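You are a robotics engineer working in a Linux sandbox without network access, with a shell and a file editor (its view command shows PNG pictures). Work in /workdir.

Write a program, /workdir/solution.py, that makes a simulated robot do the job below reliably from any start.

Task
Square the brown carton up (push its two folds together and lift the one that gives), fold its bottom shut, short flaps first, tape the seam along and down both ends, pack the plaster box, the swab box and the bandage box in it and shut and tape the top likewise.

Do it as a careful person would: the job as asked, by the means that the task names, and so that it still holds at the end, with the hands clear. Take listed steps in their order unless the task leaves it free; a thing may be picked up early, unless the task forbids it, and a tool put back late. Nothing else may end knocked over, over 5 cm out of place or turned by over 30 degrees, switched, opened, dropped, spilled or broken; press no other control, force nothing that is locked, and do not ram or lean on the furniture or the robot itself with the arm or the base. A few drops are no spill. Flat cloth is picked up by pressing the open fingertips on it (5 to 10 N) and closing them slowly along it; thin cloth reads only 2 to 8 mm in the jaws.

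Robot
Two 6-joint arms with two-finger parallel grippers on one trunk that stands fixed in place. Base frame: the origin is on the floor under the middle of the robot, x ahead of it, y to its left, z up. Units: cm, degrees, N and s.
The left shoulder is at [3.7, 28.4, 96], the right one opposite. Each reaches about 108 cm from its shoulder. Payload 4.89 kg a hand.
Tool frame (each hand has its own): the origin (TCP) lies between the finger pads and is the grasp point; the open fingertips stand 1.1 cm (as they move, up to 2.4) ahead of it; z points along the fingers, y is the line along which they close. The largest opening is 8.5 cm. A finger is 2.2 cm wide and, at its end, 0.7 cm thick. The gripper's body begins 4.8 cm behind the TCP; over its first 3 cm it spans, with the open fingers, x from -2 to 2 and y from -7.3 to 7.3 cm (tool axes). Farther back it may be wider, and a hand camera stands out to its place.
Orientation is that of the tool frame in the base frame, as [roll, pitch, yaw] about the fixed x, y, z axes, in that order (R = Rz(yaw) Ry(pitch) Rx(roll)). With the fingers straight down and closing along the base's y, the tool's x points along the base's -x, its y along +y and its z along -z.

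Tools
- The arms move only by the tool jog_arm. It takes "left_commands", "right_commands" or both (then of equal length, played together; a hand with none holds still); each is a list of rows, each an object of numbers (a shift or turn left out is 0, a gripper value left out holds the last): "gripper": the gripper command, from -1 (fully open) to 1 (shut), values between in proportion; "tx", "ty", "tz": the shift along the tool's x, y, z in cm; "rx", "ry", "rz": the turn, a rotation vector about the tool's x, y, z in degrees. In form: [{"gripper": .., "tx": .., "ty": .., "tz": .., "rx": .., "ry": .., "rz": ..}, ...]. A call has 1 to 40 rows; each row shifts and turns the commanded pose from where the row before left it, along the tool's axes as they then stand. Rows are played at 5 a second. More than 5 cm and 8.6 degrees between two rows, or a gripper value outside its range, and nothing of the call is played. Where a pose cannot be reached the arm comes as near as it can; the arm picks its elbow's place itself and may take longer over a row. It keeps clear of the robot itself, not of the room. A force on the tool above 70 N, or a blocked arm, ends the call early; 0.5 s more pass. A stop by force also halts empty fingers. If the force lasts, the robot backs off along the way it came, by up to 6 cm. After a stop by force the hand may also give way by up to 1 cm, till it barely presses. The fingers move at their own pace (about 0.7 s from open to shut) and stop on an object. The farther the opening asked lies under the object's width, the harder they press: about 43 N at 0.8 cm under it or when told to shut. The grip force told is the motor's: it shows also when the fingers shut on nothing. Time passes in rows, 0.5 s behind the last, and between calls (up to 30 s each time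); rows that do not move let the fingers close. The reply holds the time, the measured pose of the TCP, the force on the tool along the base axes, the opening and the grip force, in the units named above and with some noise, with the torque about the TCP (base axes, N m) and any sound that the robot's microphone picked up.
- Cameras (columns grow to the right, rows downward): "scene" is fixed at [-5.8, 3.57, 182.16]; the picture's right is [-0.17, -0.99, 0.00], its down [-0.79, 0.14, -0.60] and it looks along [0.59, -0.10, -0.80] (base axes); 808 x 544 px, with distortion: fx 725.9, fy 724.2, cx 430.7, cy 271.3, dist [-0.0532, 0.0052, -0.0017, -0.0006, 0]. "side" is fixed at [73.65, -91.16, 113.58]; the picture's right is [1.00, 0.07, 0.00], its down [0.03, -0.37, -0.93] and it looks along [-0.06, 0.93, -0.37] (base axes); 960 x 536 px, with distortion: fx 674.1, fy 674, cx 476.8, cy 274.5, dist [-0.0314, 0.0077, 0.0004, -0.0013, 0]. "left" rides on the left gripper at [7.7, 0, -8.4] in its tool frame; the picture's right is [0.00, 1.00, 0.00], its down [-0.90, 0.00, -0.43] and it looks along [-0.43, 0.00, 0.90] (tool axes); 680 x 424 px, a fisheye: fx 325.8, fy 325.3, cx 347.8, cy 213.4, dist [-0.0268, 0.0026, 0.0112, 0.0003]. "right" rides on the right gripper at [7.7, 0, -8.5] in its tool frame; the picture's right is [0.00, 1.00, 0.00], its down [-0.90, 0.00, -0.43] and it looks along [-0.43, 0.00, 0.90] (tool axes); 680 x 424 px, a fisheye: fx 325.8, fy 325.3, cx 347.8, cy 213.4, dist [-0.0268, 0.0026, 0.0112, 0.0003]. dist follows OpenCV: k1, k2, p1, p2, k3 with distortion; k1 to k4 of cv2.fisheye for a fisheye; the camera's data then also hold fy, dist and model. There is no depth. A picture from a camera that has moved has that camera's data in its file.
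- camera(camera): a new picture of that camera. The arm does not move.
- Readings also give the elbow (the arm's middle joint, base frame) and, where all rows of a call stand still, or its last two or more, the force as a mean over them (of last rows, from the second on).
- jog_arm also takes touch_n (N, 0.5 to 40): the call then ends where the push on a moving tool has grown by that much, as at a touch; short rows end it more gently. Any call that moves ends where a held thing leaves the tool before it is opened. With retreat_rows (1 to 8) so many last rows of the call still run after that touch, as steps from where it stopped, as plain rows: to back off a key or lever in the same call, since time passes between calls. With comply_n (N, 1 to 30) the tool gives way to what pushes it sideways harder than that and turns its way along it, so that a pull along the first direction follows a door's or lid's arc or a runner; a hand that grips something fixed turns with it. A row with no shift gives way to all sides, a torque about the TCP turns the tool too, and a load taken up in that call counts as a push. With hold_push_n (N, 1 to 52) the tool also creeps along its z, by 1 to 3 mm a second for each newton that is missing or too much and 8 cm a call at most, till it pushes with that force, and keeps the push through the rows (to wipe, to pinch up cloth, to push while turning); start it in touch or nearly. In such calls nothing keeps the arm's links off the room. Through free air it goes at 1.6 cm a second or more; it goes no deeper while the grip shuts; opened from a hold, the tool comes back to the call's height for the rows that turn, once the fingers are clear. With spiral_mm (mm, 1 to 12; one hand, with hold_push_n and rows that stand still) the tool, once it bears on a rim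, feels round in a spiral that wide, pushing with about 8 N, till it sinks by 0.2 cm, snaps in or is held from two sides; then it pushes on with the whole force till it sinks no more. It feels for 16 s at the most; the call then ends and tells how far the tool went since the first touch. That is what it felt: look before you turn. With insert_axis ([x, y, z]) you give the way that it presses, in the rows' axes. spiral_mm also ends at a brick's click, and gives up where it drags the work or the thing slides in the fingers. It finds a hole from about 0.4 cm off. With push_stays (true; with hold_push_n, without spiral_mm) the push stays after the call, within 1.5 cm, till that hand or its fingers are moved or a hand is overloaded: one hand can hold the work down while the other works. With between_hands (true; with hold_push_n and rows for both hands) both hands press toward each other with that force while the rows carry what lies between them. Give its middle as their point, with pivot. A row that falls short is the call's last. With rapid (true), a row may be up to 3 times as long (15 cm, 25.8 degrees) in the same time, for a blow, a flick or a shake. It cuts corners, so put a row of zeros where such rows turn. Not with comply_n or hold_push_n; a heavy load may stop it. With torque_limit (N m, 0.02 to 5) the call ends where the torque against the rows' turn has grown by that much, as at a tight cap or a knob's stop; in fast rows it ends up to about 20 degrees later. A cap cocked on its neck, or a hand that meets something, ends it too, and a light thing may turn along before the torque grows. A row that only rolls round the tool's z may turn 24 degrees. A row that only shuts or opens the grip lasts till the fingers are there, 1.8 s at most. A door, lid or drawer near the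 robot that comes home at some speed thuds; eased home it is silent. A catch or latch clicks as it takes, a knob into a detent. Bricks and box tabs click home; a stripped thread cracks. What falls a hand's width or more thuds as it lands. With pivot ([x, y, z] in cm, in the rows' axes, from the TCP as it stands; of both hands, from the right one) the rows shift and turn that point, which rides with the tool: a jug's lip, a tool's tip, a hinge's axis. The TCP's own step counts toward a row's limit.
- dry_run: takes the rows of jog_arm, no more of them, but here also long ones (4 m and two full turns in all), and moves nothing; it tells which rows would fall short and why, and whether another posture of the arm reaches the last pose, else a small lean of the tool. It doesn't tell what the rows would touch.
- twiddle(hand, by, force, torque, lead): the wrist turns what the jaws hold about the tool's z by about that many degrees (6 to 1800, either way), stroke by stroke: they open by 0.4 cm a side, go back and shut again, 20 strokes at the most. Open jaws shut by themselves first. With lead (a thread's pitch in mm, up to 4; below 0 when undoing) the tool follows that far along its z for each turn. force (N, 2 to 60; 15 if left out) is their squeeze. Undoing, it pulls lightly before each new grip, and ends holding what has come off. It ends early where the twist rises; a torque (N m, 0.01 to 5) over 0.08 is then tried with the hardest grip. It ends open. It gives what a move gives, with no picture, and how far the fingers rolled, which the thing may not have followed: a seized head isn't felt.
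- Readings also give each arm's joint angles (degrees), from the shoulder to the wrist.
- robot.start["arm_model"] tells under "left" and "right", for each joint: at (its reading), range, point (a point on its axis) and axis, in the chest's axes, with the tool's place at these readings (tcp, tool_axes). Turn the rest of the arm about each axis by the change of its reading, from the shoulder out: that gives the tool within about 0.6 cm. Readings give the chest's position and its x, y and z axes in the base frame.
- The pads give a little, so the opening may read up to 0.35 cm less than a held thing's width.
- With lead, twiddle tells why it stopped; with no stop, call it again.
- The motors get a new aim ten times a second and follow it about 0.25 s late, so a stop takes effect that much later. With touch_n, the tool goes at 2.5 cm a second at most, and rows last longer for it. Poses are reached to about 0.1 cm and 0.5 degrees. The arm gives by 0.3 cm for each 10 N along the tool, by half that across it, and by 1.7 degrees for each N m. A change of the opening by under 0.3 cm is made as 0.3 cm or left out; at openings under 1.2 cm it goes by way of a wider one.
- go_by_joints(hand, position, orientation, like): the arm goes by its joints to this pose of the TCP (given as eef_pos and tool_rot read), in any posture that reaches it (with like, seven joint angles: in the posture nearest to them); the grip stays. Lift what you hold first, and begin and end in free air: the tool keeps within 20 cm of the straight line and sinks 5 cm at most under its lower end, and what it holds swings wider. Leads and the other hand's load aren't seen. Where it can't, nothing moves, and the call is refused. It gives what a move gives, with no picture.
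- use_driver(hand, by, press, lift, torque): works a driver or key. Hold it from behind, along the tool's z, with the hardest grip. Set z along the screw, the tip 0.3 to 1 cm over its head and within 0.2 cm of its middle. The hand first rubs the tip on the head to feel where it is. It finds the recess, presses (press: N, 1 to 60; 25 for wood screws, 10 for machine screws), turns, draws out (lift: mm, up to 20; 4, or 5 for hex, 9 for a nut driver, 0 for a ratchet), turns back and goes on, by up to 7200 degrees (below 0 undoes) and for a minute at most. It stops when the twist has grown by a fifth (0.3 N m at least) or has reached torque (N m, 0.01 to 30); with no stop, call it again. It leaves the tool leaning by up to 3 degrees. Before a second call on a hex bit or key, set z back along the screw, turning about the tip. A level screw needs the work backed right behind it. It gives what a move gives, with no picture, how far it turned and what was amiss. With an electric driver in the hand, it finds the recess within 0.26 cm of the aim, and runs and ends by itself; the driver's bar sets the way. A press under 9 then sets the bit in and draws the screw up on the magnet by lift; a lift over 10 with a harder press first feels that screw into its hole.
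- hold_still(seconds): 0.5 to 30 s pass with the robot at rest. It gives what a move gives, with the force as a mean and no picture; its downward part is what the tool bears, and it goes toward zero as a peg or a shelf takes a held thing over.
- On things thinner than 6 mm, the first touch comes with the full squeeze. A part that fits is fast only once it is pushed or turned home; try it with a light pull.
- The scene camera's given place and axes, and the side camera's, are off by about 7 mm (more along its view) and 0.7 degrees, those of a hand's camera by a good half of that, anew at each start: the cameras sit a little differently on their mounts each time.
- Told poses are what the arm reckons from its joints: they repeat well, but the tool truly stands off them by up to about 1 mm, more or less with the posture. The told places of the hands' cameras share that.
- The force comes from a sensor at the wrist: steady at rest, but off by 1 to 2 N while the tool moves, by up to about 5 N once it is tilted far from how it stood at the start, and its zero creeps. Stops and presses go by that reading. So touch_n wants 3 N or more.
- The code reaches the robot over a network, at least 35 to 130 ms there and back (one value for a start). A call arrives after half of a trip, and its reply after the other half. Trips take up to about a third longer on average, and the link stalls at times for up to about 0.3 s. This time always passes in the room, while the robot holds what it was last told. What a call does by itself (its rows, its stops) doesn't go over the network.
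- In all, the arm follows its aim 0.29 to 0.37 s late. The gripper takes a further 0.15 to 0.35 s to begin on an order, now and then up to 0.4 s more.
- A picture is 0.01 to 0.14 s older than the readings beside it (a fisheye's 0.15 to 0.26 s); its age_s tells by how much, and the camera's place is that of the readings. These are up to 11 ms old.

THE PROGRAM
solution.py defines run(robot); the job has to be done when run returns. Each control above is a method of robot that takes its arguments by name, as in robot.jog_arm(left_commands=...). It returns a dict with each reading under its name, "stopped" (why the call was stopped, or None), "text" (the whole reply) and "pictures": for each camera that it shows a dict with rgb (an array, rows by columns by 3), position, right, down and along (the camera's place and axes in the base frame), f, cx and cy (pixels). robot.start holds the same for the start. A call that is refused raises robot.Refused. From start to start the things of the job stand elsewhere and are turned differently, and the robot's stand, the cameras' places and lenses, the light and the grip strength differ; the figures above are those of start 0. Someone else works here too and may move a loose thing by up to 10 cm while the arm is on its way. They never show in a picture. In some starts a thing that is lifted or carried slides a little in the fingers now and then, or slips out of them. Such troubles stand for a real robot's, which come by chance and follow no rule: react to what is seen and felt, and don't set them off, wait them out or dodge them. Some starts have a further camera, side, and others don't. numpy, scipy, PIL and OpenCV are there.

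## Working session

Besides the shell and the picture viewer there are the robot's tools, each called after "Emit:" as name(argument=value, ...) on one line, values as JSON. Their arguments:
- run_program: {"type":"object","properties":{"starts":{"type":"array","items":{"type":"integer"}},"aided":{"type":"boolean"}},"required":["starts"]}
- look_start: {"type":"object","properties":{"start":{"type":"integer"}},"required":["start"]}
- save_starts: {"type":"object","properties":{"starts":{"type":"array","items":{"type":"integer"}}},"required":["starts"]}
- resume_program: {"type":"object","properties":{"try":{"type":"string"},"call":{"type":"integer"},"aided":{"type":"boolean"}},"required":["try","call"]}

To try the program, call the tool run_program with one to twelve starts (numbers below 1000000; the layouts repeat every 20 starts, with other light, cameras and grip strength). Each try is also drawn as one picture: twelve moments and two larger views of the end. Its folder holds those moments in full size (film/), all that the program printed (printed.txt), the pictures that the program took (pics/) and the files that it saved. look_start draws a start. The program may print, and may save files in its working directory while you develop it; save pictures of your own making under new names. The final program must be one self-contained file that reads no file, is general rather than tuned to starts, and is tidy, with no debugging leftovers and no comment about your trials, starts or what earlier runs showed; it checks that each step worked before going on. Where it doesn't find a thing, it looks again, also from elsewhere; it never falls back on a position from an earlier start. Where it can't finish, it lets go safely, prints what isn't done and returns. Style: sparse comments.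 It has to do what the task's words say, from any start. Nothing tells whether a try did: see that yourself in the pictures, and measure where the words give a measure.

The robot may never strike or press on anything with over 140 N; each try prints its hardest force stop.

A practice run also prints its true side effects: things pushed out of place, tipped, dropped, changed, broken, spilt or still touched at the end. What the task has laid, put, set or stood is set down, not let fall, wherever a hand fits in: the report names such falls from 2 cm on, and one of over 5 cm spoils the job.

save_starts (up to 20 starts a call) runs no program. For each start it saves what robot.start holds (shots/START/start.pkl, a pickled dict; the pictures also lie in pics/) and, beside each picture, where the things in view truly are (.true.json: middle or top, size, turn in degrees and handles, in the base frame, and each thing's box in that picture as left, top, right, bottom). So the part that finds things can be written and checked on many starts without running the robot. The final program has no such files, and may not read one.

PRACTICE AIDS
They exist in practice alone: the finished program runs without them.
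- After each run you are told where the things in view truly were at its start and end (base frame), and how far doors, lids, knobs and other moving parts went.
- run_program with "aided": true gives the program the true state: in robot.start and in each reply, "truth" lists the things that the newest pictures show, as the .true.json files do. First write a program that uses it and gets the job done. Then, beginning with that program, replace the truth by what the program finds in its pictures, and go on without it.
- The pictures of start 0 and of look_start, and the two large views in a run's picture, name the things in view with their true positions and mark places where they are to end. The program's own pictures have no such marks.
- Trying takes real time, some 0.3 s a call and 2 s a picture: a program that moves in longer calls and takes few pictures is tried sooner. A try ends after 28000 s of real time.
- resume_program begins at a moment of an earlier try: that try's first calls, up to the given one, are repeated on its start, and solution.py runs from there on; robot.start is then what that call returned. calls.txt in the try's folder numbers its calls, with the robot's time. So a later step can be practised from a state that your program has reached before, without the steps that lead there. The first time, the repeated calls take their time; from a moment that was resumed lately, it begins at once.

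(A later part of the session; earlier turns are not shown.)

```bash
cd /workdir; sed -n 1,330p src/steps.py
```

```text
# ---------------------------------------------------------------- the job

GUN = 'tape gun'
GUN_PARTS = (((12.6, 2.2, 4.3), (-8.8, -1.7)), ((10.6, 10.6, 5.8), (3.35, 0.95)), ((8, 5, 5.8), (11.5, -4)))
GRASP = tool((sin(41), 0, -cos(41)), -X, (-4.7, -1.71, 2.85))
GUN_BALLS = np.array([(14.2, -5, 4.4, 1.6), (14.2, -5, 1.4, 1.6), (10.2, -2, 2.9, 3), (3.4, 1, 2.9, 5.4),
                      (-4.8, -1.7, 2.9, 2.2), (-8.8, -1.7, 2.9, 2.2), (-13.3, -1.7, 2.9, 2.2)])
GUN_BALLS[:, :3] = apply(inv(GRASP), GUN_BALLS[:, :3])
SLOTS = {'plaster box': 5, 'swab box': -5, 'bandage box': 4.5}


def up(by, T):
    return shift(0, 0, by) @ T


def on_flap(outward, angle, radius, clear=0.0, inner=False):
    """A point on a flap that is folded in by this angle, and its normal, seen from the middle of the opening."""
    hinge = LONG / 2 * outward - BOARD * Z if outward[0] else SHORT / 2 * outward
    along, face = cos(angle) * Z - sin(angle) * outward, sin(angle) * Z + cos(angle) * outward
    if inner:
        return hinge + radius * along - clear * face, -face
    return hinge + radius * along + (BOARD + clear) * face, face


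def alike(A, B, period=360, within=1.2):
    return norm((A - B)[:2, 3]) < within and abs(wrap(yaw_of(A) - yaw_of(B), period)) < 5 * within


class Job:
    def __init__(self, robot):
        self.arms = Arms(robot)
        self.fixed = [BEAM]
        self.loose, self.parts, self.places, self.homes = {}, {}, {}, {}
        self.offset, self.cast = {}, {}
        self.held, self.merits, self.picks = {}, [], {}

    # ------------------------------------------------------------ the room

    def furnish(self, L):
        """The table, the wall, its shelf and rail, and the leaflet, from the middle of the leaflet's foot."""
        self.table = L
        self.fixed = [BEAM, block(L @ shift(0, -5, -36), (160, 50, 72)), block(L @ shift(0, 30, 50), (300, 20, 300)),
                      block(L @ shift(0, 10, 90), (150, 25, 43)), block(L @ shift(20, 16, 31), (100, 8, 3)),
                      block(L @ LEAFLET @ shift(0, 2, 15), (43, 4, 31))]

    def enter(self, name, T, *parts):
        self.places[name], self.parts[name] = T, parts or self.parts[name]
        self.loose[name] = [block(T @ shift(*middle, size[2] / 2), size) for size, middle in self.parts[name]]

    def stand(self, stance, T):
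        """Notes how and where the carton stands; T lies on the table under the middle of its walls."""
        size, middle, height = STANCES[stance]
        self.stance, self.middle, self.mouth = stance, up(height, T), up(height + DEEP / 2, T)
        self.enter('carton', T, (size, middle))

    def level(self, T):
        return up(self.table[2, 3] - T[2, 3], T)

    def on_table(self, point):
        u, v, _ = apply(inv(self.table), point)
        return abs(u) < 65 and -35 < v < 18

    def blocks(self, *but):
        return self.fixed + [b for name, parts in self.loose.items() if name not in but for b in parts]

    # ------------------------------------------------------------ moving

    def plan(self, what, paths, but=('carton',), more=(), still=None, load=None, least=-0.2):
        """Picks for each hand the best of the paths that its function gives; a hand without one stays where it is."""
        options = {}
        for hand, (path, *choices) in paths.items():
            options[hand] = [(sum(c.index(v) for c, v in zip(choices, how)) / 100, path(*how), how)
                             for how in itertools.product(*choices)]
        n = len(options[hand][0][1])
        for hand in set(HANDS) - set(options):
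            options[hand] = [(0, [self.arms.pose(hand) if still is None else still] * n, None)]
        merit, self.picks = choose(options, self.blocks(*but) + list(more), load or self.arms.load, keep=20)
        note('plan', what, round(merit, 2), self.picks)
        self.merits.append(merit)
        if merit < least:
            raise NoWay('no way for the arms to ' + what)
        return {h: paths[h][0](*self.picks[h]) for h in paths}

    def travel(self, goals, **how):
        self.arms.travel(goals, self.blocks(), **how)

    def follow(self, paths, first, last=None, **how):
        self.arms.go({h: p[first:last] for h, p in paths.items()}, **how)

    def lift(self, by, *hands):
        """Raises the hands, as far as the furniture lets them."""
        goals = {}
        for hand in hands:
            self.arms.settle(hand)
            poses = [up(by * t, self.arms.aim[hand]) for t in np.linspace(0, 1, 6)]
            room = Posture(hand, poses).room(self.fixed)
            goals[hand] = poses[np.flatnonzero(room >= min(room[0], 2))[-1]]
        return self.arms.move(goals, step=1.5)

    def attempt(self, step, *arguments):
        """Tries a step, and takes the hands off the work if it fails."""
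        try:
            step(*arguments)
            return True
        except Failed as trouble:
            probe('TROUBLE ' + str(trouble), cams=['scene'])
            self.lift(10, *HANDS)
            return False

    def pick_up(self, hand, name, load=()):
        """Notes that a hand holds a thing, and where that came from."""
        self.homes.setdefault(name, self.places[name])
        self.held[hand] = name, inv(self.places[name]) @ self.arms.aim[hand], self.arms.gap(hand)
        self.arms.load[hand] = load
        del self.loose[name]

    def holds(self, hand):
        return hand in self.held and abs(self.arms.gap(hand) - self.held[hand][2]) < 0.6

    def let_go(self, hand, by):
        self.arms.release(self.held.pop(hand)[2] + by if hand in self.held else 8.5, hand)

    def carry(self, hand, goal):
        """Takes a held thing through free air, and tells whether it is still in the fingers."""
        try:
            self.travel({hand: goal})
        except Failed as trouble:
            if 'left the tool' not in str(trouble):
                raise
            probe('DROPPED', cams=['scene'])
        if not self.holds(hand):
            self.places[self.held[hand][0]] = self.level(shift(self.arms.aim[hand][:3, 3]))
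        return self.holds(hand)

    def put_back(self, hand):
        """Sets a held thing down where it was taken, and tells whether it got there."""
        arms, (name, grasp, _) = self.arms, self.held[hand]
        T = self.homes[name] @ grasp
        if self.holds(hand) and self.carry(hand, up(5, T)):
            arms.move({hand: up(1.2, T)}, step=2, rest=1) or arms.move({hand: up(-0.4, T)}, step=0.2, touch_n=5)
        there = self.holds(hand)
        probe(f'{name} down')
        self.let_go(hand, 3.3)
        if there:
            self.enter(name, self.homes[name])
        arms.settle(hand)
        clear = up(0.5, arms.aim[hand] @ shift(0, 0, -1.5))
        arms.move({hand: [clear, up(7.5, clear)]})
        return there

    def choose_place(self):
        """The spot near the table's front edge where the arms get best at the carton in all the steps to come."""
        rated, F, start = [], self.places['carton'], self.stance
        for yaw, u in itertools.product((0, -10, 10, 48), (-5, -8, -2, -11)):
            depth = (LONG * abs(sin(yaw)) + SHORT * cos(yaw)) / 2 + 1.7
            self.place, self.merits = self.table @ flat(u, depth - self.edge, 0, yaw), []
            try:
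                for stance in ('standing', 'lying', 'open'):
                    self.turning(stance)
                    self.stand(stance, self.place)
                    if stance != 'lying':
                        self.bracing(self.back_flap(self.front_flap(self.short_flaps()['left'][-1], stance == 'open')[-1])[-1])
                for name, slot in SLOTS.items():
                    self.packing(name, slot, self.places[name], BOXES[name], self.place @ shift(35, -10, 35) @ spin(X, 180))
                rated.append((min(self.merits) - len(rated) / 100, self.place))
            except NoWay:
                rated.append((len(self.merits) / 100 - 1, self.place))
            self.stand(start, F)
            if rated[-1][0] > 0.45:
                break
        merit, self.place = max(rated, key=lambda r: r[0])
        note('PLACE', round(merit, 2), (inv(self.table) @ self.place)[:2, 3].round(1), round(yaw_of(inv(self.table) @ self.place)))

    # ------------------------------------------------------------ looking

    def view(self, camera, reply=None):
        """A camera's picture, with the robot's own parts left out."""
        arms = self.arms
        reply = reply or arms.robot.camera(camera=camera)
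        arms.last.update(reply)
        picture = reply['pictures'][camera]
        if camera in HANDS and self.offset.get(camera, (0, 0))[1] < 0.5 and arms.gap(camera) > 8:
            found = camera_offset(picture, arms.pose(camera), arms.gap(camera))
            self.offset[camera] = max(found, self.offset.get(camera, found), key=lambda f: f[1])
        view = View(picture, self.offset[camera][0] if camera in self.offset else (0, 0, 0))
        view.tone[..., 1:] -= self.cast.get(camera, 0)
        for hand in HANDS:
            y, z = arms.gap(hand) / 2, tip(arms.gap(hand))
            fingers = [(0, s * (y + a), z - b, r) for s in (-1, 1)
                       for a, b, r in ((0.4, 0.8, 1.4), (0.6, 2.3, 1.5), (0.9, 4, 1.9), (1.2, 6, 2.5))]
            posture = Posture(hand, [arms.pose(hand)], (fingers,))
            view.hide(posture.centres[0], posture.radii)
        record(camera, reply, view)
        return view

    def look(self, targets, distance=42, slants=(35, 25, 45, 15), attempt=0):
        """Takes the hands' cameras to where they see their targets, and gives their views."""
        def pose(hand, slant, toward, side):
            ray = self.table[:3, :3] @ leaning(SIGN[hand] * slant, -toward)
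            side = (self.table @ spin(Z, SIGN[hand] * side))[:3, :3] @ -Y
            return [tool(ray, side, targets[hand] - (distance + 3 * attempt) * ray) @ spin(Y, 14) @ shift(-7.7, 0, 8.45)]

        towards = ((15, 25, 5, 35), (35, 30, 40, 20), (0, 5, -5, 15))[attempt % 3]
        paths = self.plan('look', {h: (partial(pose, h), slants, towards, (0, 45, -45, 90, -90)) for h in targets}, but=(), least=-1)
        try:
            self.travel({h: p[0] for h, p in paths.items()}, gap=8.5)
        except Failed as trouble:
            probe('TROUBLE looking ' + str(trouble))
            self.arms.grip(8.5, *targets)
        return [self.view(h) for h in targets]

    def survey(self):
        """Finds the table by its leaflet, and the things on it."""
        arms = self.arms
        views = [self.view(camera, arms.robot.start) for camera in arms.robot.start['pictures']]
        for attempt in range(3):
            L, score = find_leaflet(views, TABLE)
            report('leaflet', L, score)
            if score > 0.35:
                break
            arms.go({h: shift(-6, -8 * SIGN[h], 6) @ arms.aim[h] for h in HANDS}, rest=1)
            views = [self.view(camera) for camera in arms.robot.start['pictures']]
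        else:
            raise Failed('cannot make out the table')
        self.furnish(L)
        targets = {h: apply(L, (SIGN[h] * 30, -16, 0)) for h in HANDS}
        views = self.look(targets, 45, (5, 15, -5))
        for hand, view in zip(HANDS, views):
            self.cast[hand] = np.median(view.tone[~view.hidden], axis=0)[1:] - np.float32(TABLE_TINT)
            view.tone[..., 1:] -= self.cast[hand]
        self.furnish(settle_leaflet(views, L, 3)[0])
        self.edge = find_edge(views, self.table)
        report('leaflet', self.table, self.edge)
        missing = [GUN, *BOXES]
        self.places = {name: self.level(shift(targets['right' if name == GUN else 'left'])) for name in missing}
        for attempt in (1, 2, 3):
            missing = [name for name in missing if not self.spot(name, views)]
            if missing and attempt < 3:
                views = self.look(targets, 45, (5, 15, -5), attempt)
        self.stand('flat', self.table @ shift(-6, -15, 0))
        self.see('flat')

    def spot(self, name, views):
        """Finds the gun or a small box on the table; gives its pose and its size, or nothing."""
        if name == GUN:
            (T, score), size = find_gun(views, self.table[2, 3], self.on_table), None
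        else:
            T, size, score = find_box(views, name, self.table[2, 3], self.on_table)
        report(name, T, score)
        if score > 0.55:
            self.enter(name, T, *(GUN_PARTS if name == GUN else [(size, (0, 0))]))
            return T, size

    def see(self, *stances, hands=HANDS, slants=(35, 25, 45, 15)):
        """Finds the carton in one of these stances."""
        for attempt in range(3):
            views = self.look({h: up(3, self.middle)[:3, 3] for h in hands}, 42, slants, attempt)
            views += [self.view(h) for h in HANDS if h not in hands]
            if self.recognise(views, *stances, wide=attempt > 0):
                return views
        raise Failed('cannot make out the carton')

    def recognise(self, views, *stances, wide=False):
        found = [(*find_carton(views, stance, self.level(self.middle), wide), stance) for stance in stances]
        T, angle, score, stance = max(found, key=lambda f: f[2])
        report('carton', T, [(f[3], round(float(f[2]), 2)) for f in found], stance, angle)
        if score < 0.42 or not self.on_table(T[:3, 3]):
            return False
        self.stand(stance, T)
        self.angle = angle
        return True

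    def reach(self, name, hand, paths):
        """Takes a hand over a thing, and makes sure that it is still there; gives the hand's path and the thing's size."""
        before = None
        for attempt in range(5):
            places = {hand: up(3, self.places[name])[:3, 3]}
            found = self.spot(name, self.look(places, 32, (10, 0, 20, -10), 0 if before else attempt))
            if not found:
                continue
            poses = paths(*found)
            self.travel({hand: poses[0]})
            if before and alike(before[0], found[0], 180):
                return poses, found[1]
            before, again = found, self.spot(name, [self.view(hand)])
            if again and alike(again[0], found[0], 180):
                return poses, found[1]
        raise Failed('cannot find the ' + name)

    # ------------------------------------------------------------ squaring

    def square(self):
        for attempt in range(8):
            if self.stance == 'tube' and abs(self.angle - 90) < 9:
                return
            goal = self.roomier() if self.stance == 'flat' and attempt < 5 else None
            self.attempt(self.raise_walls if goal is None else partial(self.slide, goal))
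            self.see('tube', 'flat')
        raise Failed('the carton does not stay square')

    def squaring(self, F, start=0, towards=(0, 8, 15), heights=(0, 0), least=-0.2):
        """The hands' paths: the right pushes one fold up against the left, which then takes over on top."""
        sag = 1.2 * cos(start) ** 2 * (start > 0)
        arc = [(start, -1.5 - 0.5 * (start > 0), sag), (start, 0, sag)] + [step for step in (
            (0, 0.8, 0), (8, 0.8, 0), (15, 0.7, 0), (25, 0.4, 0), (35, 0.2, 0), (47, 0.2, 0), (60, 0.2, 0), (70, 0.1, 0),
            (80, 0, 0.05), (88, 0, 0.3)) if step[0] >= start + 5 * (start > 0)]

        def on_top(angle, slide=0.0, clear=-0.3):
            at = np.array([SHORT * cos(angle) + slide - 1, 0, 2 * BOARD + SHORT * sin(angle) + clear + heights[0]])
            return F @ press(leaning(-25), -X, fingertips(5), at, Z)

        def left():
            poses = []
            for angle, squeeze, _ in arc:
                lean = np.interp(angle, (50, 86), (8, 24))
                at = (-11 + min(squeeze, 0) - np.interp(angle, (50, 86), (0, 0.25)), 0,
                      max(BOARD, 2.2 * sin(lean) + 0.05) + heights[0])
                poses.append(F @ tool(leaning(-lean), -X, at, (-1.1, 0, tip(5))))
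            return [up(6, poses[0]), *poses, shift(-F[:3, 0]) @ poses[-1], on_top(88, -15, 2), on_top(88, 0, 2), on_top(88),
                    *map(on_top, (88, 95, 102, 110, 118, 126, 133)), *[on_top(a, 0, 0) for a in (125, 115, 105)],
                    on_top(95, 0, 0.6), on_top(90, 0, 4)]

        def right(side, toward):
            poses = []
            for angle, squeeze, sink in arc:
                lean, angle = np.interp(angle, (60, 88), (18, 4)), max(angle, 2)
                at = (11 - squeeze + SHORT * cos(angle), 0, BOARD + SHORT * sin(angle) - sink + heights[1])
                corner = (-1.1 * side, 0.7 * side * np.sign(toward), tip(0))
```

```bash
cd /workdir; sed -n 330,640p src/steps.py
```

```text
                corner = (-1.1 * side, 0.7 * side * np.sign(toward), tip(0))
                poses.append(F @ shift(at) @ spin(X, toward) @ tool(leaning(lean), side * X, (0, 0, 0), corner))
            return [up(6, poses[0]), *poses, *[poses[-1]] * 4, *[shift(F[:3, :3] @ (3, 0, 3)) @ poses[-1]] * 12]

        return self.plan('square the carton', {'left': (left,), 'right': (right, (-1, 1), towards)},
                         load={'left': (knuckles(5),), 'right': (knuckles(0),)}, least=least)

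    def roomier(self):
        """The nearest spot where both hands get well at the flat carton's folds, unless it lies at one."""
        F, best = self.places['carton'], (-1, None)
        others = [b for name, parts in self.loose.items() if name != 'carton' for b in parts] + self.fixed[2:]
        for u, v in sorted(itertools.product((0, -3, 3, -6, 6, -10, 10), (0, -3, 3, -6, -10, 7, -14)), key=norm):
            goal = shift(self.table[:3, :3] @ (u, v, 0)) @ F
            points = apply(goal, list(itertools.product(range(-10, 26, 5), (-11, -5, 0, 5, 11), (1,))))
            front = apply(inv(self.table) @ goal, [(-11, 0, 0), (26, 0, 0)])[:, 1].min() + self.edge
            if (u or v) and (clearance(points[None], 2.5, others)[0] < 0 or front < 7):
                continue
            self.squaring(goal, least=-np.inf)
            merit = self.merits[-1] + 0.2 * (u == v == 0)
            if merit > best[0] + 0.05:
                best = merit, goal if u or v else None
            if merit > 0.45:
                break
        note('ROOM', None if best[1] is None else (inv(F) @ best[1])[:2, 3].round(1), round(best[0], 2))
        return best[1]

    def slide(self, goal):
        """Draws the flat carton along under the right's fingertips."""
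        def path(side, lean, toward):
            grasp = press(leaning(lean, -toward), side * X, fingertips(5), np.array([7.5, 0, 1.4]), Z)
            return [up(6, F @ grasp), F @ grasp, goal @ grasp]

        arms, F = self.arms, self.places['carton']
        over, start, end = self.plan('slide the carton', {'right': (path, (-1, 1), (10, 20, 35), (0, 15, 30))})['right']
        self.travel({'right': over}, gap=5)
        arms.go({'right': start}, step=1)
        arms.go({'right': [start] * 5 + [end]}, step=0.8, rest=2, hold_push_n=9, insert_axis=(-start[2, :3]).tolist())
        probe('slid')
        self.lift(6, 'right')
        self.stand('flat', goal)

    def raise_walls(self):
        """Pushes the carton's folds together, lifts the right one and creases the corners well past square."""
        arms, F, start = self.arms, self.places['carton'], min(self.angle, 80)
        paths = self.squaring(F, start)
        self.travel({h: p[0] for h, p in paths.items()}, gap={'left': 5, 'right': 0})
        if self.stance == 'flat':
            left, right = (self.feel_table(h, paths[h][1]) for h in HANDS)
            if abs(left - right) > 0.45:
                raise Failed('a finger has come down on the carton')
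            self.furnish(up((left + right) / 2 - self.table[2, 3], self.table))
            F = self.level(F)
            paths = self.squaring(F, 0, self.picks['right'][1:], ((left - right) / 2, (right - left) / 2))
        self.follow(paths, 1, 2, step=1.5, rest=2)
        free = {h: arms.force(h) for h in HANDS}
        self.follow(paths, 2, 3, step=0.5)
        self.follow(paths, 3, 4, step=0.3, rest=2)
        probe('pushed')
        if self.stance == 'flat' and (arms.force('right') - free['right']) @ F[:3, 0] < 2:
            raise Failed('the fingers do not meet the folds')
        self.follow(paths, 4, -16, step=1, rest=2)
        for _ in range(3):
            probe('raised')
            if (arms.force('right') - free['right'])[2] > 4:
                break
            arms.go({'right': up(-0.15, arms.aim['right'])}, rest=2)
        else:
            raise Failed('the fold has slipped off the finger')
        arms.go({'left': paths['left'][-16:-13]}, step=2.5)
        arms.go({'left': paths['left'][-13]}, step=0.6, rest=2)
        probe('on top')
        arms.go({'right': paths['right'][-1]}, step=1.5)
        arms.go({'left': paths['left'][-12:-5]}, step=0.7, rest=22)
        probe('peak')
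        arms.go({'left': paths['left'][-5:]}, step=1.2)
        self.stand('tube', F)

    def feel_table(self, hand, T):
        """The table's height, from a touch just below the pose T."""
        arms = self.arms
        arms.go({hand: up(2, T)}, step=2, rest=1)
        if not arms.move({hand: up(-2.5, T)}, step=0.15, touch_n=4):
            raise Failed('cannot feel the table')
        height = apply(arms.pose(hand), fingertips(5 if hand == 'left' else 0))[:, 2].min()
        note('table', round(height, 2), 'seen', round(self.table[2, 3], 2), arms.force(hand))
        arms.go({hand: up(2, T)}, step=2)
        return height

    # ------------------------------------------------------------ turning

    def turn(self, stance):
        """Brings the carton to the working place, tipping it away by a quarter turn if the stance is a new one."""
        before = self.stance
        for _ in range(4):
            if before == 'tube':
                self.square()
            self.attempt(self.quarter_turn, stance)
            self.see(stance, before)
            if self.stance == stance:
                return
        raise Failed('the carton does not turn over')

    def turning(self, stance):
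        """The hands' paths: the left turns the carton by one end wall, about the right's fingertips on the other."""
        K, end = self.middle, up(STANCES[stance][2] + 0.1, self.place)
        top, by = max(K[2, 3], end[2, 3]) + 4, -90 * (stance != self.stance)
        states = [K] + [up(top - T[2, 3], T) @ spin(X, by * t)
                        for t in np.linspace(0, 1, 7) for T in [between(K, end, t)]] + [end @ spin(X, by)]

        def grasp(s, lean, start, roll, clear=0.0):
            along = -s * sin(lean) * X + cos(lean) * (sin(start) * Y - cos(start) * Z)
            side = cos(roll) * s * X + sin(roll) * unit(np.cross(along, X))
            return press(along, side, fingertips(5 if s < 0 else 0), s * (LONG / 2 + BOARD + clear) * X, s * X)

        def path(s, frames, hold, start):
            off, on = (grasp(s, hold[0], start, hold[1], clear) for clear in (2.5, 0))
            return [up(4, frames[0] @ off), frames[0] @ off, *[T @ on for T in frames], frames[-1] @ off, up(4, frames[-1] @ off)]

        # Leans and rolls at which only the fingertips touch the wall.
        left = [(45, 0), (35, 0), (55, 0)]
        right = [(lean, s * roll) for lean, roll in ((38, 25), (45, 25), (26, 20), (32, 45), (38, 70), (39, 100), (32, 135))
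                 for s in (1, -1)]
        level = [flat(*T[:3, 3], yaw_of(T)) for T in states]
        return states, self.plan('turn the carton over', {
            'left': (partial(path, -1, states), left, (55, 45, 65, 35)),
            'right': (partial(path, 1, level), right, (20, 35, 0, 50, -15, 65))},
            load={'left': ([(0, -2.9, 1, 0.3), (0, 2.9, 1, 0.3)],)})

    def quarter_turn(self, stance):
        arms, (states, paths) = self.arms, self.turning(stance)

        def push(T):
            return (arms.force('right') - arms.force('left') - free) @ T[:3, 0] / 2

        self.travel({h: p[0] for h, p in paths.items()}, gap={'left': 5, 'right': 0})
        self.follow(paths, 1, 2, step=2)
        free, squeeze = arms.force('right') - arms.force('left'), 0
        self.follow(paths, 2, 3, step=1, rest=1)
        while push(states[0]) < 7:
            if squeeze > 1.3:
                arms.go({h: p[1] for h, p in paths.items()}, step=1.5)
                raise Failed('the carton is not between the hands')
            squeeze += np.clip((10 - push(states[0])) / 45, 0.08, 0.25)
            arms.go({h: shift(-SIGN[h] * squeeze * states[0][:3, 0]) @ p[2] for h, p in paths.items()}, rest=2)
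        note('push', round(squeeze, 2), round(push(states[0]), 1))
        for h, p in paths.items():
            p[2:-2] = [shift(-SIGN[h] * squeeze * T[:3, 0]) @ pose for T, pose in zip(states, p[2:-2])]
        self.follow(paths, 3, -3, step=2, turn=5)
        self.follow(paths, -3, -2, step=1.2, rest=1)
        held = push(states[-1]) > 3
        probe(f'turned {push(states[-1]):.1f}')
        self.follow(paths, -2, step=1.5)
        self.stand(stance, self.place)
        if not held:
            raise Failed('the carton has slipped')

    # ------------------------------------------------------------ folding

    def short_flaps(self):
        """The hands' paths; the left's open fingers end on both short flaps."""
        C = self.mouth

        def left(side, back):
            arc = (0, 5.8, 2), (0, 5.8), (15, 5.8), (30, 5.8), (45, 6), (55, 6.2), (62, 6.4), (76, 6.4), (103, 6.1)
            poses = [C @ press(leaning(0, back), side * Y, fingertips(8.5, [-side]), *np.add(on_flap(-X, *f), [3.2 * Y, 0 * Y]))
                     for f in arc]
            return [up(5, poses[0]), *poses, poses[-1]]

        def right(side, lean, front):
            arc = (0, 5.8, 2), (0, 5.8), (15, 5.8), (32, 5.6), (52, 5), (72, 4), (88, 3.2), (92, 3.2), (92, 3.2)
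            poses = [C @ press(leaning(lean, -front), side * X, fingertips(0), *np.add(on_flap(X, *f), [3.2 * Y, 0 * Y]))
                     for f in arc]
            return [up(5, poses[0]), *poses, C @ shift(5, 0, 10) @ inv(C) @ poses[-1]]

        return self.plan('fold the short flaps', {'left': (left, (1, -1), (0, 10, 20)),
                                                  'right': (right, (1, -1), (35, 45, 25), (0, 15, 25))})

    def front_flap(self, left, wide=True):
        """The right hand's path, first on the flap's edge, so that the carton does not slide, then on its face."""
        C = self.mouth
        arc = [(-55, 1.2), (-35, 1.2), (-18, 1.1), (-8, 0.7), (0, 0.5)] if wide else [(-20, -0.4), (2, 0.1)]
        arc += [(6, 0.4), (15, 0.4), (25, 0.4), (35, 0.3), (45, 0.2)]

        def path(side, lean, aside):
            hand = leaning(aside, -lean), side * Y
            edge = [C @ press(*hand, [(0, y, tip(0)) for y in (-0.7, 0.7)], on_flap(-Y, angle, FLAP - sink)[0] + X, Z)
                    for angle, sink in arc]
            face = [C @ press(*hand, fingertips(0), *np.add(on_flap(-Y, *f), [u * X, 0 * X]))
                    for u, *f in ((1.5, 58, 5.8), (2.5, 70, 4.8), (3.5, 82, 4), (3.5, 90, 3.5, -1.0))]
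            return [up(5 + 4 * wide, edge[0]), *edge, *face]

        return self.plan('fold the front flap', {'right': (path, (-1, 1), (35, 45), (10, 25, 0))}, still=left)['right']

    def back_flap(self, right):
        """The left hand's path; its open fingers end on both long flaps."""
        C, out = self.mouth, -20 * (self.stance == 'splayed')

        def path(side, lean):
            arc = ((out, 6.6, 2), (out, 6.6), (out / 2, 6.7), (10, 6.7), (25, 6.4), (40, 5.9), (55, 5.2), (70, 4.2), (82, 3.3),
                   (90, 2.9, -0.9))
            poses = [C @ press(leaning(-lean), side * X, fingertips(8.5, [-side]),
                               *np.add(on_flap(Y, *f), [np.interp(f[0], (40, 82), (-2, -4.5)) * X, 0 * X])) for f in arc]
            return [up(5, poses[0]), *poses]

        return self.plan('fold the back flap', {'left': (path, (-1, 1), (35, 45, 25))}, still=right)['left']

    def fold_short(self):
        arms, paths = self.arms, self.short_flaps()
        self.travel({h: p[0] for h, p in paths.items()}, gap={'left': 8.5, 'right': 0})
        free = arms.force('left')
        self.follow(paths, 1, -1, step=1.2, rest=1)
        self.follow(paths, -1, step=2.5)
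        probe(f'short flaps {(arms.force("left") - free)[2]:.1f}')
        if (arms.force('left') - free)[2] < 1.5:
            raise Failed('the short flaps are not under the fingers')

    def fold_long(self, stance, again):
        """Folds the long flaps, and leaves the left hand holding them down."""
        arms = self.arms
        path = self.front_flap(arms.pose('left'), again or self.stance == 'splayed')
        self.travel({'right': path[0]}, gap=0)
        free = arms.force('right')
        arms.go({'right': path[1:]}, step=1, rest=2)
        _, back, down = (arms.force('right') - free) @ self.mouth[:3, :3]
        probe(f'front flap {back:.1f} {down:.1f}')
        if down < max(4, back):
            raise Failed('the front flap is not under the fingers')
        arms.go({'left': up(np.clip(self.mouth[2, 3] + 10 - arms.aim['left'][2, 3], 0, 10), arms.aim['left'])}, step=2.5)
        path = self.back_flap(arms.pose('right'))
        self.travel({'left': path[0]}, gap=8.5)
        self.stand(stance, self.places['carton'])
        arms.go({'left': path[1:]}, step=1, rest=1)
        arms.back_off(7, 'right')
        arms.bear('left', 20)
        height = apply(inv(self.mouth) @ arms.pose('left'), fingertips(8.5))[:, 2].min()
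        probe(f'shut {height:.2f}')
        if not -0.6 < height < 1.2:
            raise Failed('the long flaps do not lie flat')

    def open_out(self):
        for _ in range(3):
            self.attempt(self.splay)
            self.see('splayed', 'open')
            if self.stance == 'splayed':
                return
        raise Failed('the flaps do not stay open')

    def splay(self):
        """Bends the long flaps outward, to make room for the hand."""
        C = self.mouth

        def path(s, side, lean, outward):
            arc = [(0, 5.8, 2.5), (0, 5.8), (-15, 5.8), (-25, 5.8), (-35, 5.8), (-42, 5.8), (-25, 5.8, 0.5), (-10, 5.8, 1)]
            poses = [C @ press(leaning(s * lean, -s * outward), side * s * X, fingertips(0), *on_flap(-s * Y, *f, inner=True))
                     for f in arc]
            return [up(4, poses[0]), *poses, up(5, poses[-1])]

        ends = [block(C @ shift(s * 11.2, 0, 3.5), (0.4, 14.4, 7.5)) for s in (-1, 1)]
        paths = self.plan('open the flaps out', {
            h: (partial(path, SIGN[h]), (-1, 1), (30, 40, 20), (0, -10)) for h in HANDS}, more=ends)
        self.travel({h: p[0] for h, p in paths.items()}, gap=0)
        self.follow(paths, 1, 7, step=1.2, rest=4)
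        self.follow(paths, 7, step=2)
        self.stand('splayed', self.places['carton'])

    # ------------------------------------------------------------ taping

    def seal(self, stance):
        """Shuts the flaps that stand up, short ones first, and tapes them."""
        for attempt in range(5):
            if not alike(self.places['carton'], self.place, 360, 4):
                self.turn(self.stance)
            if (self.stance == stance or self.attempt(self.fold_short)) and self.attempt(self.fold_long, stance, attempt > 0):
                self.tape()
                if self.taped(stance):
                    return
            else:
                before = self.stance
                self.see(before, stance)
                self.stand(before, self.places['carton'])
        raise Failed('the flaps do not stay shut')

    def taped(self, stance):
        shows = np.nan
        for slants in ((48, 42, 35), (55, 40, 30)):
            shows = np.fmax(shows, tape_shows(self.see(stance, slants=slants), self.mouth))
            note('TAPE', np.round(shows, 2))
            if (shows > 0.12).all():
                break
        return not (shows <= 0.12).any()

    def tape(self):
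        arms = self.arms
        for _ in range(4):
            self.stand(self.stance, self.level(find_seam(self.see(self.stance, hands=['right']), self.mouth)))
            report('carton', self.places['carton'], 0, 'seam', 0)
            if self.take_gun() and self.bring_gun():
                break
            self.let_go('right', 3.3)
            arms.back_off(6, 'right')
            arms.bear('left', 20)
        else:
            raise Failed('cannot hold the tape gun')
        if not self.attempt(self.lay_tape):
            self.lift(np.clip(self.mouth[2, 3] + 25 - arms.aim['right'][2, 3], 0, 10), 'right')
        for _ in range(3):
            if self.put_back('right') or not self.take_gun():
                break
        self.lift(6, 'left')

    def gun(self, u, z, angle):
```

```bash
cd /workdir; sed -n 640,880p src/steps.py
```

```text
    def gun(self, u, z, angle):
        """The right hand's pose with the gun's roller at this place in the plane of the seam."""
        grasp = self.held['right'][1] if 'right' in self.held else GRASP
        return self.mouth @ shift(u, 0, z) @ spin(X, 90) @ spin(Z, angle) @ inv(ROLLER) @ grasp

    def gun_grasp(self, G, _=None):
        def path(back):
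            grasp = G @ GRASP
            return [up(9 - 0.75 * back, grasp @ shift(0, 0, -back)), up(0.5, grasp @ shift(0, 0, -1.5)), grasp]

        return self.plan('take the gun', {'right': (path, (8, 4, 1.5, 0))}, [GUN], least=0.1)['right']

    def draw_gun(self):
        """Slides the gun by its handle to the nearest spot where the hand can take it properly."""
        arms, G = self.arms, self.places[GUN]
        inward = unit((SHOULDER['right'] - G[:3, 3]) * (1, 1, 0))
        for by, yaw in itertools.product((0, 2.5, -2.5, 4, -4, 7, 10, 14), (yaw_of(G), yaw_of(self.table) + 90)):
            goal = flat(*G[:3, 3] + by * inward, yaw)
            try:
                self.gun_grasp(goal)
                if self.merits[-1] > 0.45:
                    break
            except NoWay:
                pass

        def paths(G, _):
            def path(along, lean, side):
                grasp = tool((sin(lean), 0, -cos(lean)), side * X, (along, -1.71, 3.1))
                poses = [between(G, goal, t) @ grasp for t in np.linspace(0, 1, 7)]
                return [up(8, poses[0]), *poses, up(8, poses[-1])]

            return self.plan('draw the gun near', {'right': (path, (-8, -12), (20, 0, 40, -20), (-1, 1))}, [GUN])['right']

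        poses, _ = self.reach(GUN, 'right', paths)
        arms.grip(5.5, 'right')
        if not arms.move({'right': poses[1]}, step=0.5, rest=1, touch_n=8):
            arms.grip(0, 'right')
            arms.move({'right': poses[2:-1]}, step=1, turn=4, rest=1)
            arms.grip(5.5, 'right')
            self.enter(GUN, goal)
        self.lift(8, 'right')

    def take_gun(self):
        arms = self.arms
        for _ in range(3):
            try:
                path, _ = self.reach(GUN, 'right', self.gun_grasp)
            except NoWay:
                self.draw_gun()
                continue
            arms.grip(5.5, 'right')
            if not arms.move({'right': path[1:]}, step=0.5, rest=1, touch_n=8):
                arms.take(0, 'right')
                if 1.7 < arms.gap('right') < 2.7:
                    self.pick_up('right', GUN, (GUN_BALLS,))
                    self.lift(5, 'right')
                    probe('gun')
                    if self.holds('right'):
                        return True
                self.let_go('right', 3.3)
            self.lift(8, 'right')
        return False

    def bring_gun(self):
        """Takes the gun to the right end of the seam, and sees there how it lies in the fingers."""
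        if not self.carry('right', self.gun(14.5, 3, -80)):
            return False
        view, hand = self.view('left'), self.arms.pose('right')
        G, score = find_held_gun(view, hand @ inv(GRASP))
        note('HELD', turn_of(inv(hand @ inv(GRASP)) @ G)[1].round(1), round(score, 2))
        if score > 0.45:
            self.held['right'] = GUN, inv(G) @ hand, self.held['right'][2]
        probe('gun ready', cams=['left'])
        return self.holds('right')

    def bracing(self, holding):
        """The left hand's path from the seam to the back flap, out of the way of the gun."""
        C, gun, lifted = self.mouth, self.gun, up(4.5, holding)

        def path(way, u, aside):
            T = C @ press(leaning(*way), spin(Z, aside)[:3, 1], fingertips(0), np.array([u, 5.6, BOARD - 0.3]), Z)
            return [lifted, *swing('left', lifted, up(4, T), 4), *[T] * 9]

        def run(cut):
            return [gun(14.5, -4.6, -80), *[gun(7, 1.6, -80)] * 4, *[gun(u, 1.6, -65 - u) for u in (4, 0, -4, -8, -11)],
                    gun(-13, 1, -39), gun(-12.5, -5.5, cut), gun(-17, -5.5, -42), gun(-17, 5, -55)]

        ways = [(-30, 35), (-30, 40), (-15, 40), (-15, 45), (0, 40), (0, 45), (-30, 30), (15, 40), (15, 30)]
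        paths = self.plan('hold the carton from behind', {'left': (path, ways, (-5, -7, -2), (30, 15, 0)), 'right': (run, (-48, -39))},
                          but=['carton', *(BOXES if self.stance == 'open' else ())], load={'right': (GUN_BALLS,)})
        return paths['left'][:6], self.picks['right'][0]

    def lay_tape(self):
        """Runs the gun up the right end, along the seam and down the left end, and pulls the tape off."""
        arms, C, gun = self.arms, self.mouth, self.gun

        def roller():
            return apply(inv(C), (arms.pose('right') @ inv(self.held['right'][1]) @ ROLLER)[:3, 3])

        def roll(goal, **how):
            """Rolls over the top with a steady push, and gives the roller's height."""
            axis = -between(arms.aim['right'], np.reshape(goal, (-1, 4, 4))[-1], 0.5)[2, :3]
            arms.go({'right': goal}, hold_push_n=11, insert_axis=axis.tolist(), **how)
            arms.settle('right')
            probe(f'rolled {roller()}')
            if not (-0.5 < roller()[2] < 3 and self.holds('right')):
                raise Failed('the roller is not on the seam')
            return roller()[2]

        def meet(side, z, angle):
            """Presses the roller on an end wall; gives where it touched, and where it has to be aimed."""
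            free = arms.force('right')
            if not arms.move({'right': gun(side * 10, z, angle)}, step=0.3, touch_n=3):
                raise Failed('the roller does not meet the carton')
            touch, depth = roller()[0], 0
            for more in (1.25, 0.3, 0.3):
                depth += more
                arms.go({'right': gun(touch - side * depth, z, angle)}, step=0.3, rest=2)
                push = side * (arms.force('right') - free) @ C[:3, 0]
                if push > 5.8:
                    break
            probe(f'wall {touch:.2f} {depth:.2f} {push:.1f}N {roller()}')
            return touch, touch - side * depth

        brace, cut = self.bracing(arms.pose('left'))
        arms.go({'right': gun(14.5, -4.6, -80)}, step=2, rest=2)
        wall, aim = meet(1, -4.6, -80)
        arms.go({'right': [gun(aim, 3, -80), gun(wall - 2.2, 3, -80), gun(wall - 2.2, 2.3, -80)]}, step=0.8)
        top = roll(arms.aim['right'], rest=7, push_stays=True)
        top = roll(gun(wall - 5.5, top, -80), step=0.8, push_stays=True)
        arms.settle('left')
        arms.go({'left': brace[0]})
        arms.go({'left': brace[1:5]}, gap=0, rest=3)
        arms.go({'left': brace[5]}, step=1.2, rest=1)
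        arms.bear('left', 20)
        probe('braced')
        arms.settle('right')
        top = roll([arms.aim['right']] * 2 + [gun(wall - 23.4, top, -55)], step=0.8)
        arms.go({'right': [gun(wall - 24, top + 0.3, -39), gun(wall - 26, top, -39), gun(wall - 26, top - 1.5, -39)]},
                step=0.8, turn=5, rest=2)
        far, aim = meet(-1, top - 1.5, -39)
        arms.go({'right': gun(aim + 0.15, top - 7, -39)}, step=0.7, rest=1)
        probe(f'down {roller()}')
        arms.go({'right': [gun(far + 0.4, top - 7, cut), gun(far - 4.5, top - 7, -42), gun(far - 4.5, top + 4, -55)]}, step=2)
        probe('away')
        arms.go({'right': [gun(-10, top + 4, -55), gun(10, top + 4, -80)]})

    # ------------------------------------------------------------ packing

    def packing(self, name, slot, I, size, right=None):
        """The left hand's path from over a small box at I to a slot, lengthwise, with the camera inside the flaps."""
        C = self.mouth
        goal = C @ shift(slot, 0, BOARD - DEEP)
        bulk = np.array([(9.8, 0, -8.5), (9.8, 0, -12), (-5.6, 0, -8.5), (-5.6, 0, -12.5), (-3.8, 0, -16), (3.8, 0, -16)])

        def grasp(side, lean, offset):
            return press(leaning(lean), side * X, fingertips(size[1]), np.array([offset, 0, 1.2]), Z)

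        def fits(how):
            points = apply(inv(C) @ goal @ grasp(*how), bulk)
            return np.abs(points[points[:, 2] < FLAP + 1, 0]).max(initial=0) < LONG / 2 - 0.9

        def path(how, flip):
            source, T = I @ spin(Z, flip) @ grasp(*how), goal @ grasp(*how)
            over = up(DEEP + FLAP + 2.5, T)
            return [up(7, source), source, up(over[2, 3] - source[2, 3], source), over, up(9, T), T]

        inward = -np.sign(slot)
        hows = list(filter(fits, itertools.product((inward, -inward), (0, -10, 10, -20, 20), (0, 1.2 * inward, 2.4 * inward))))
        carton = [block(self.places['carton'] @ shift(0, 0, z), size, slice(2))
                  for z, size in ((8.7, STANCES['open'][0]), (14, (22, 20.5, 7)))]
        return self.plan('pack the ' + name, {'left': (path, hows, (0, 180))}, [name, 'carton'], carton, right)['left']

    def pack(self, name):
        """Sets a small box into the carton, at one end or else at the other."""
        arms, slot = self.arms, SLOTS[name]
        for _ in range(5):
            poses, size = self.reach(name, 'left', partial(self.packing, name, slot))
            arms.grip(size[1] + 1.8, 'left')
            if not arms.move({'left': poses[1]}, step=0.5, rest=1, touch_n=8):
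                arms.take(size[1] - 0.9, 'left')
                probe('gripped')
                if abs(arms.gap('left') - size[1]) < 0.55:
                    self.pick_up('left', name)
                    if not arms.move({'left': poses[2]}) and self.carry('left', poses[3]):
                        arms.move({'left': up(-0.8, poses[5])}, step=0.4, touch_n=3.5)
                        height = (arms.pose('left') - poses[5])[2, 3]
                        probe(f'set {height:.2f}')
                        if self.holds('left') and height + size[2] > DEEP - 2 * BOARD:
                            slot = -slot
                            arms.move({'left': poses[3]})
                            self.put_back('left')
                            continue
                self.let_go('left', 1)
            self.lift(poses[3][2, 3] - arms.pose('left')[2, 3], 'left')
            self.travel({'left': poses[3]}, gap=8.5)
            views = [self.view(h) for h in HANDS]
            if not self.recognise(views, 'splayed'):
                views = self.see('splayed')
            if self.packed(name, views[0]):
                self.loose.pop(name, None)
                return
        raise Failed('cannot get the ' + name + ' into the carton')

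    def packed(self, name, view):
        found = [(area, apply(inv(self.mouth), middle)) for area, middle, _ in patches(view, name, self.mouth[2, 3] - 5)]
        note('PACKED', *[f'{a:.0f} {m[:2]}' for a, m in found])
        return any(area > 8 and abs(u) < LONG / 2 and abs(v) < SHORT / 2 for area, (u, v, _) in found)

    # ------------------------------------------------------------ the whole

    def steps(self):
        return [('square the carton', [self.survey, self.square]),
                ('shut and tape its bottom', [self.choose_place, partial(self.turn, 'standing'), partial(self.seal, 'capped')]),
                ('turn it over', [partial(self.turn, 'lying'), partial(self.turn, 'open'), self.open_out]),
                *[('pack the ' + name, [partial(self.pack, name)]) for name in BOXES],
                ('shut and tape its top', [partial(self.see, 'splayed'), partial(self.seal, 'shut')])]

    def give_up(self):
        """Sets down what is still held, and takes the hands clear."""
        for hand in list(self.held):
            if not self.attempt(self.put_back, hand) and hand in self.held:
                self.arms.move({hand: self.level(self.arms.aim[hand])}, step=0.5, touch_n=5)
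                self.let_go(hand, 3.3)
        self.lift(8, *HANDS)


def run(robot):
    job = Job(robot)
    steps = job.steps()
    for k, (_, parts) in enumerate(steps):
        try:
            for part in parts:
                part()
        except (Failed, robot.Refused) as trouble:
            print(f'Stopped: {trouble}. Not done: ' + ', '.join(name for name, _ in steps[k:]) + '.')
            return job.give_up()
    print('The carton is packed, and taped at both ends.')
```

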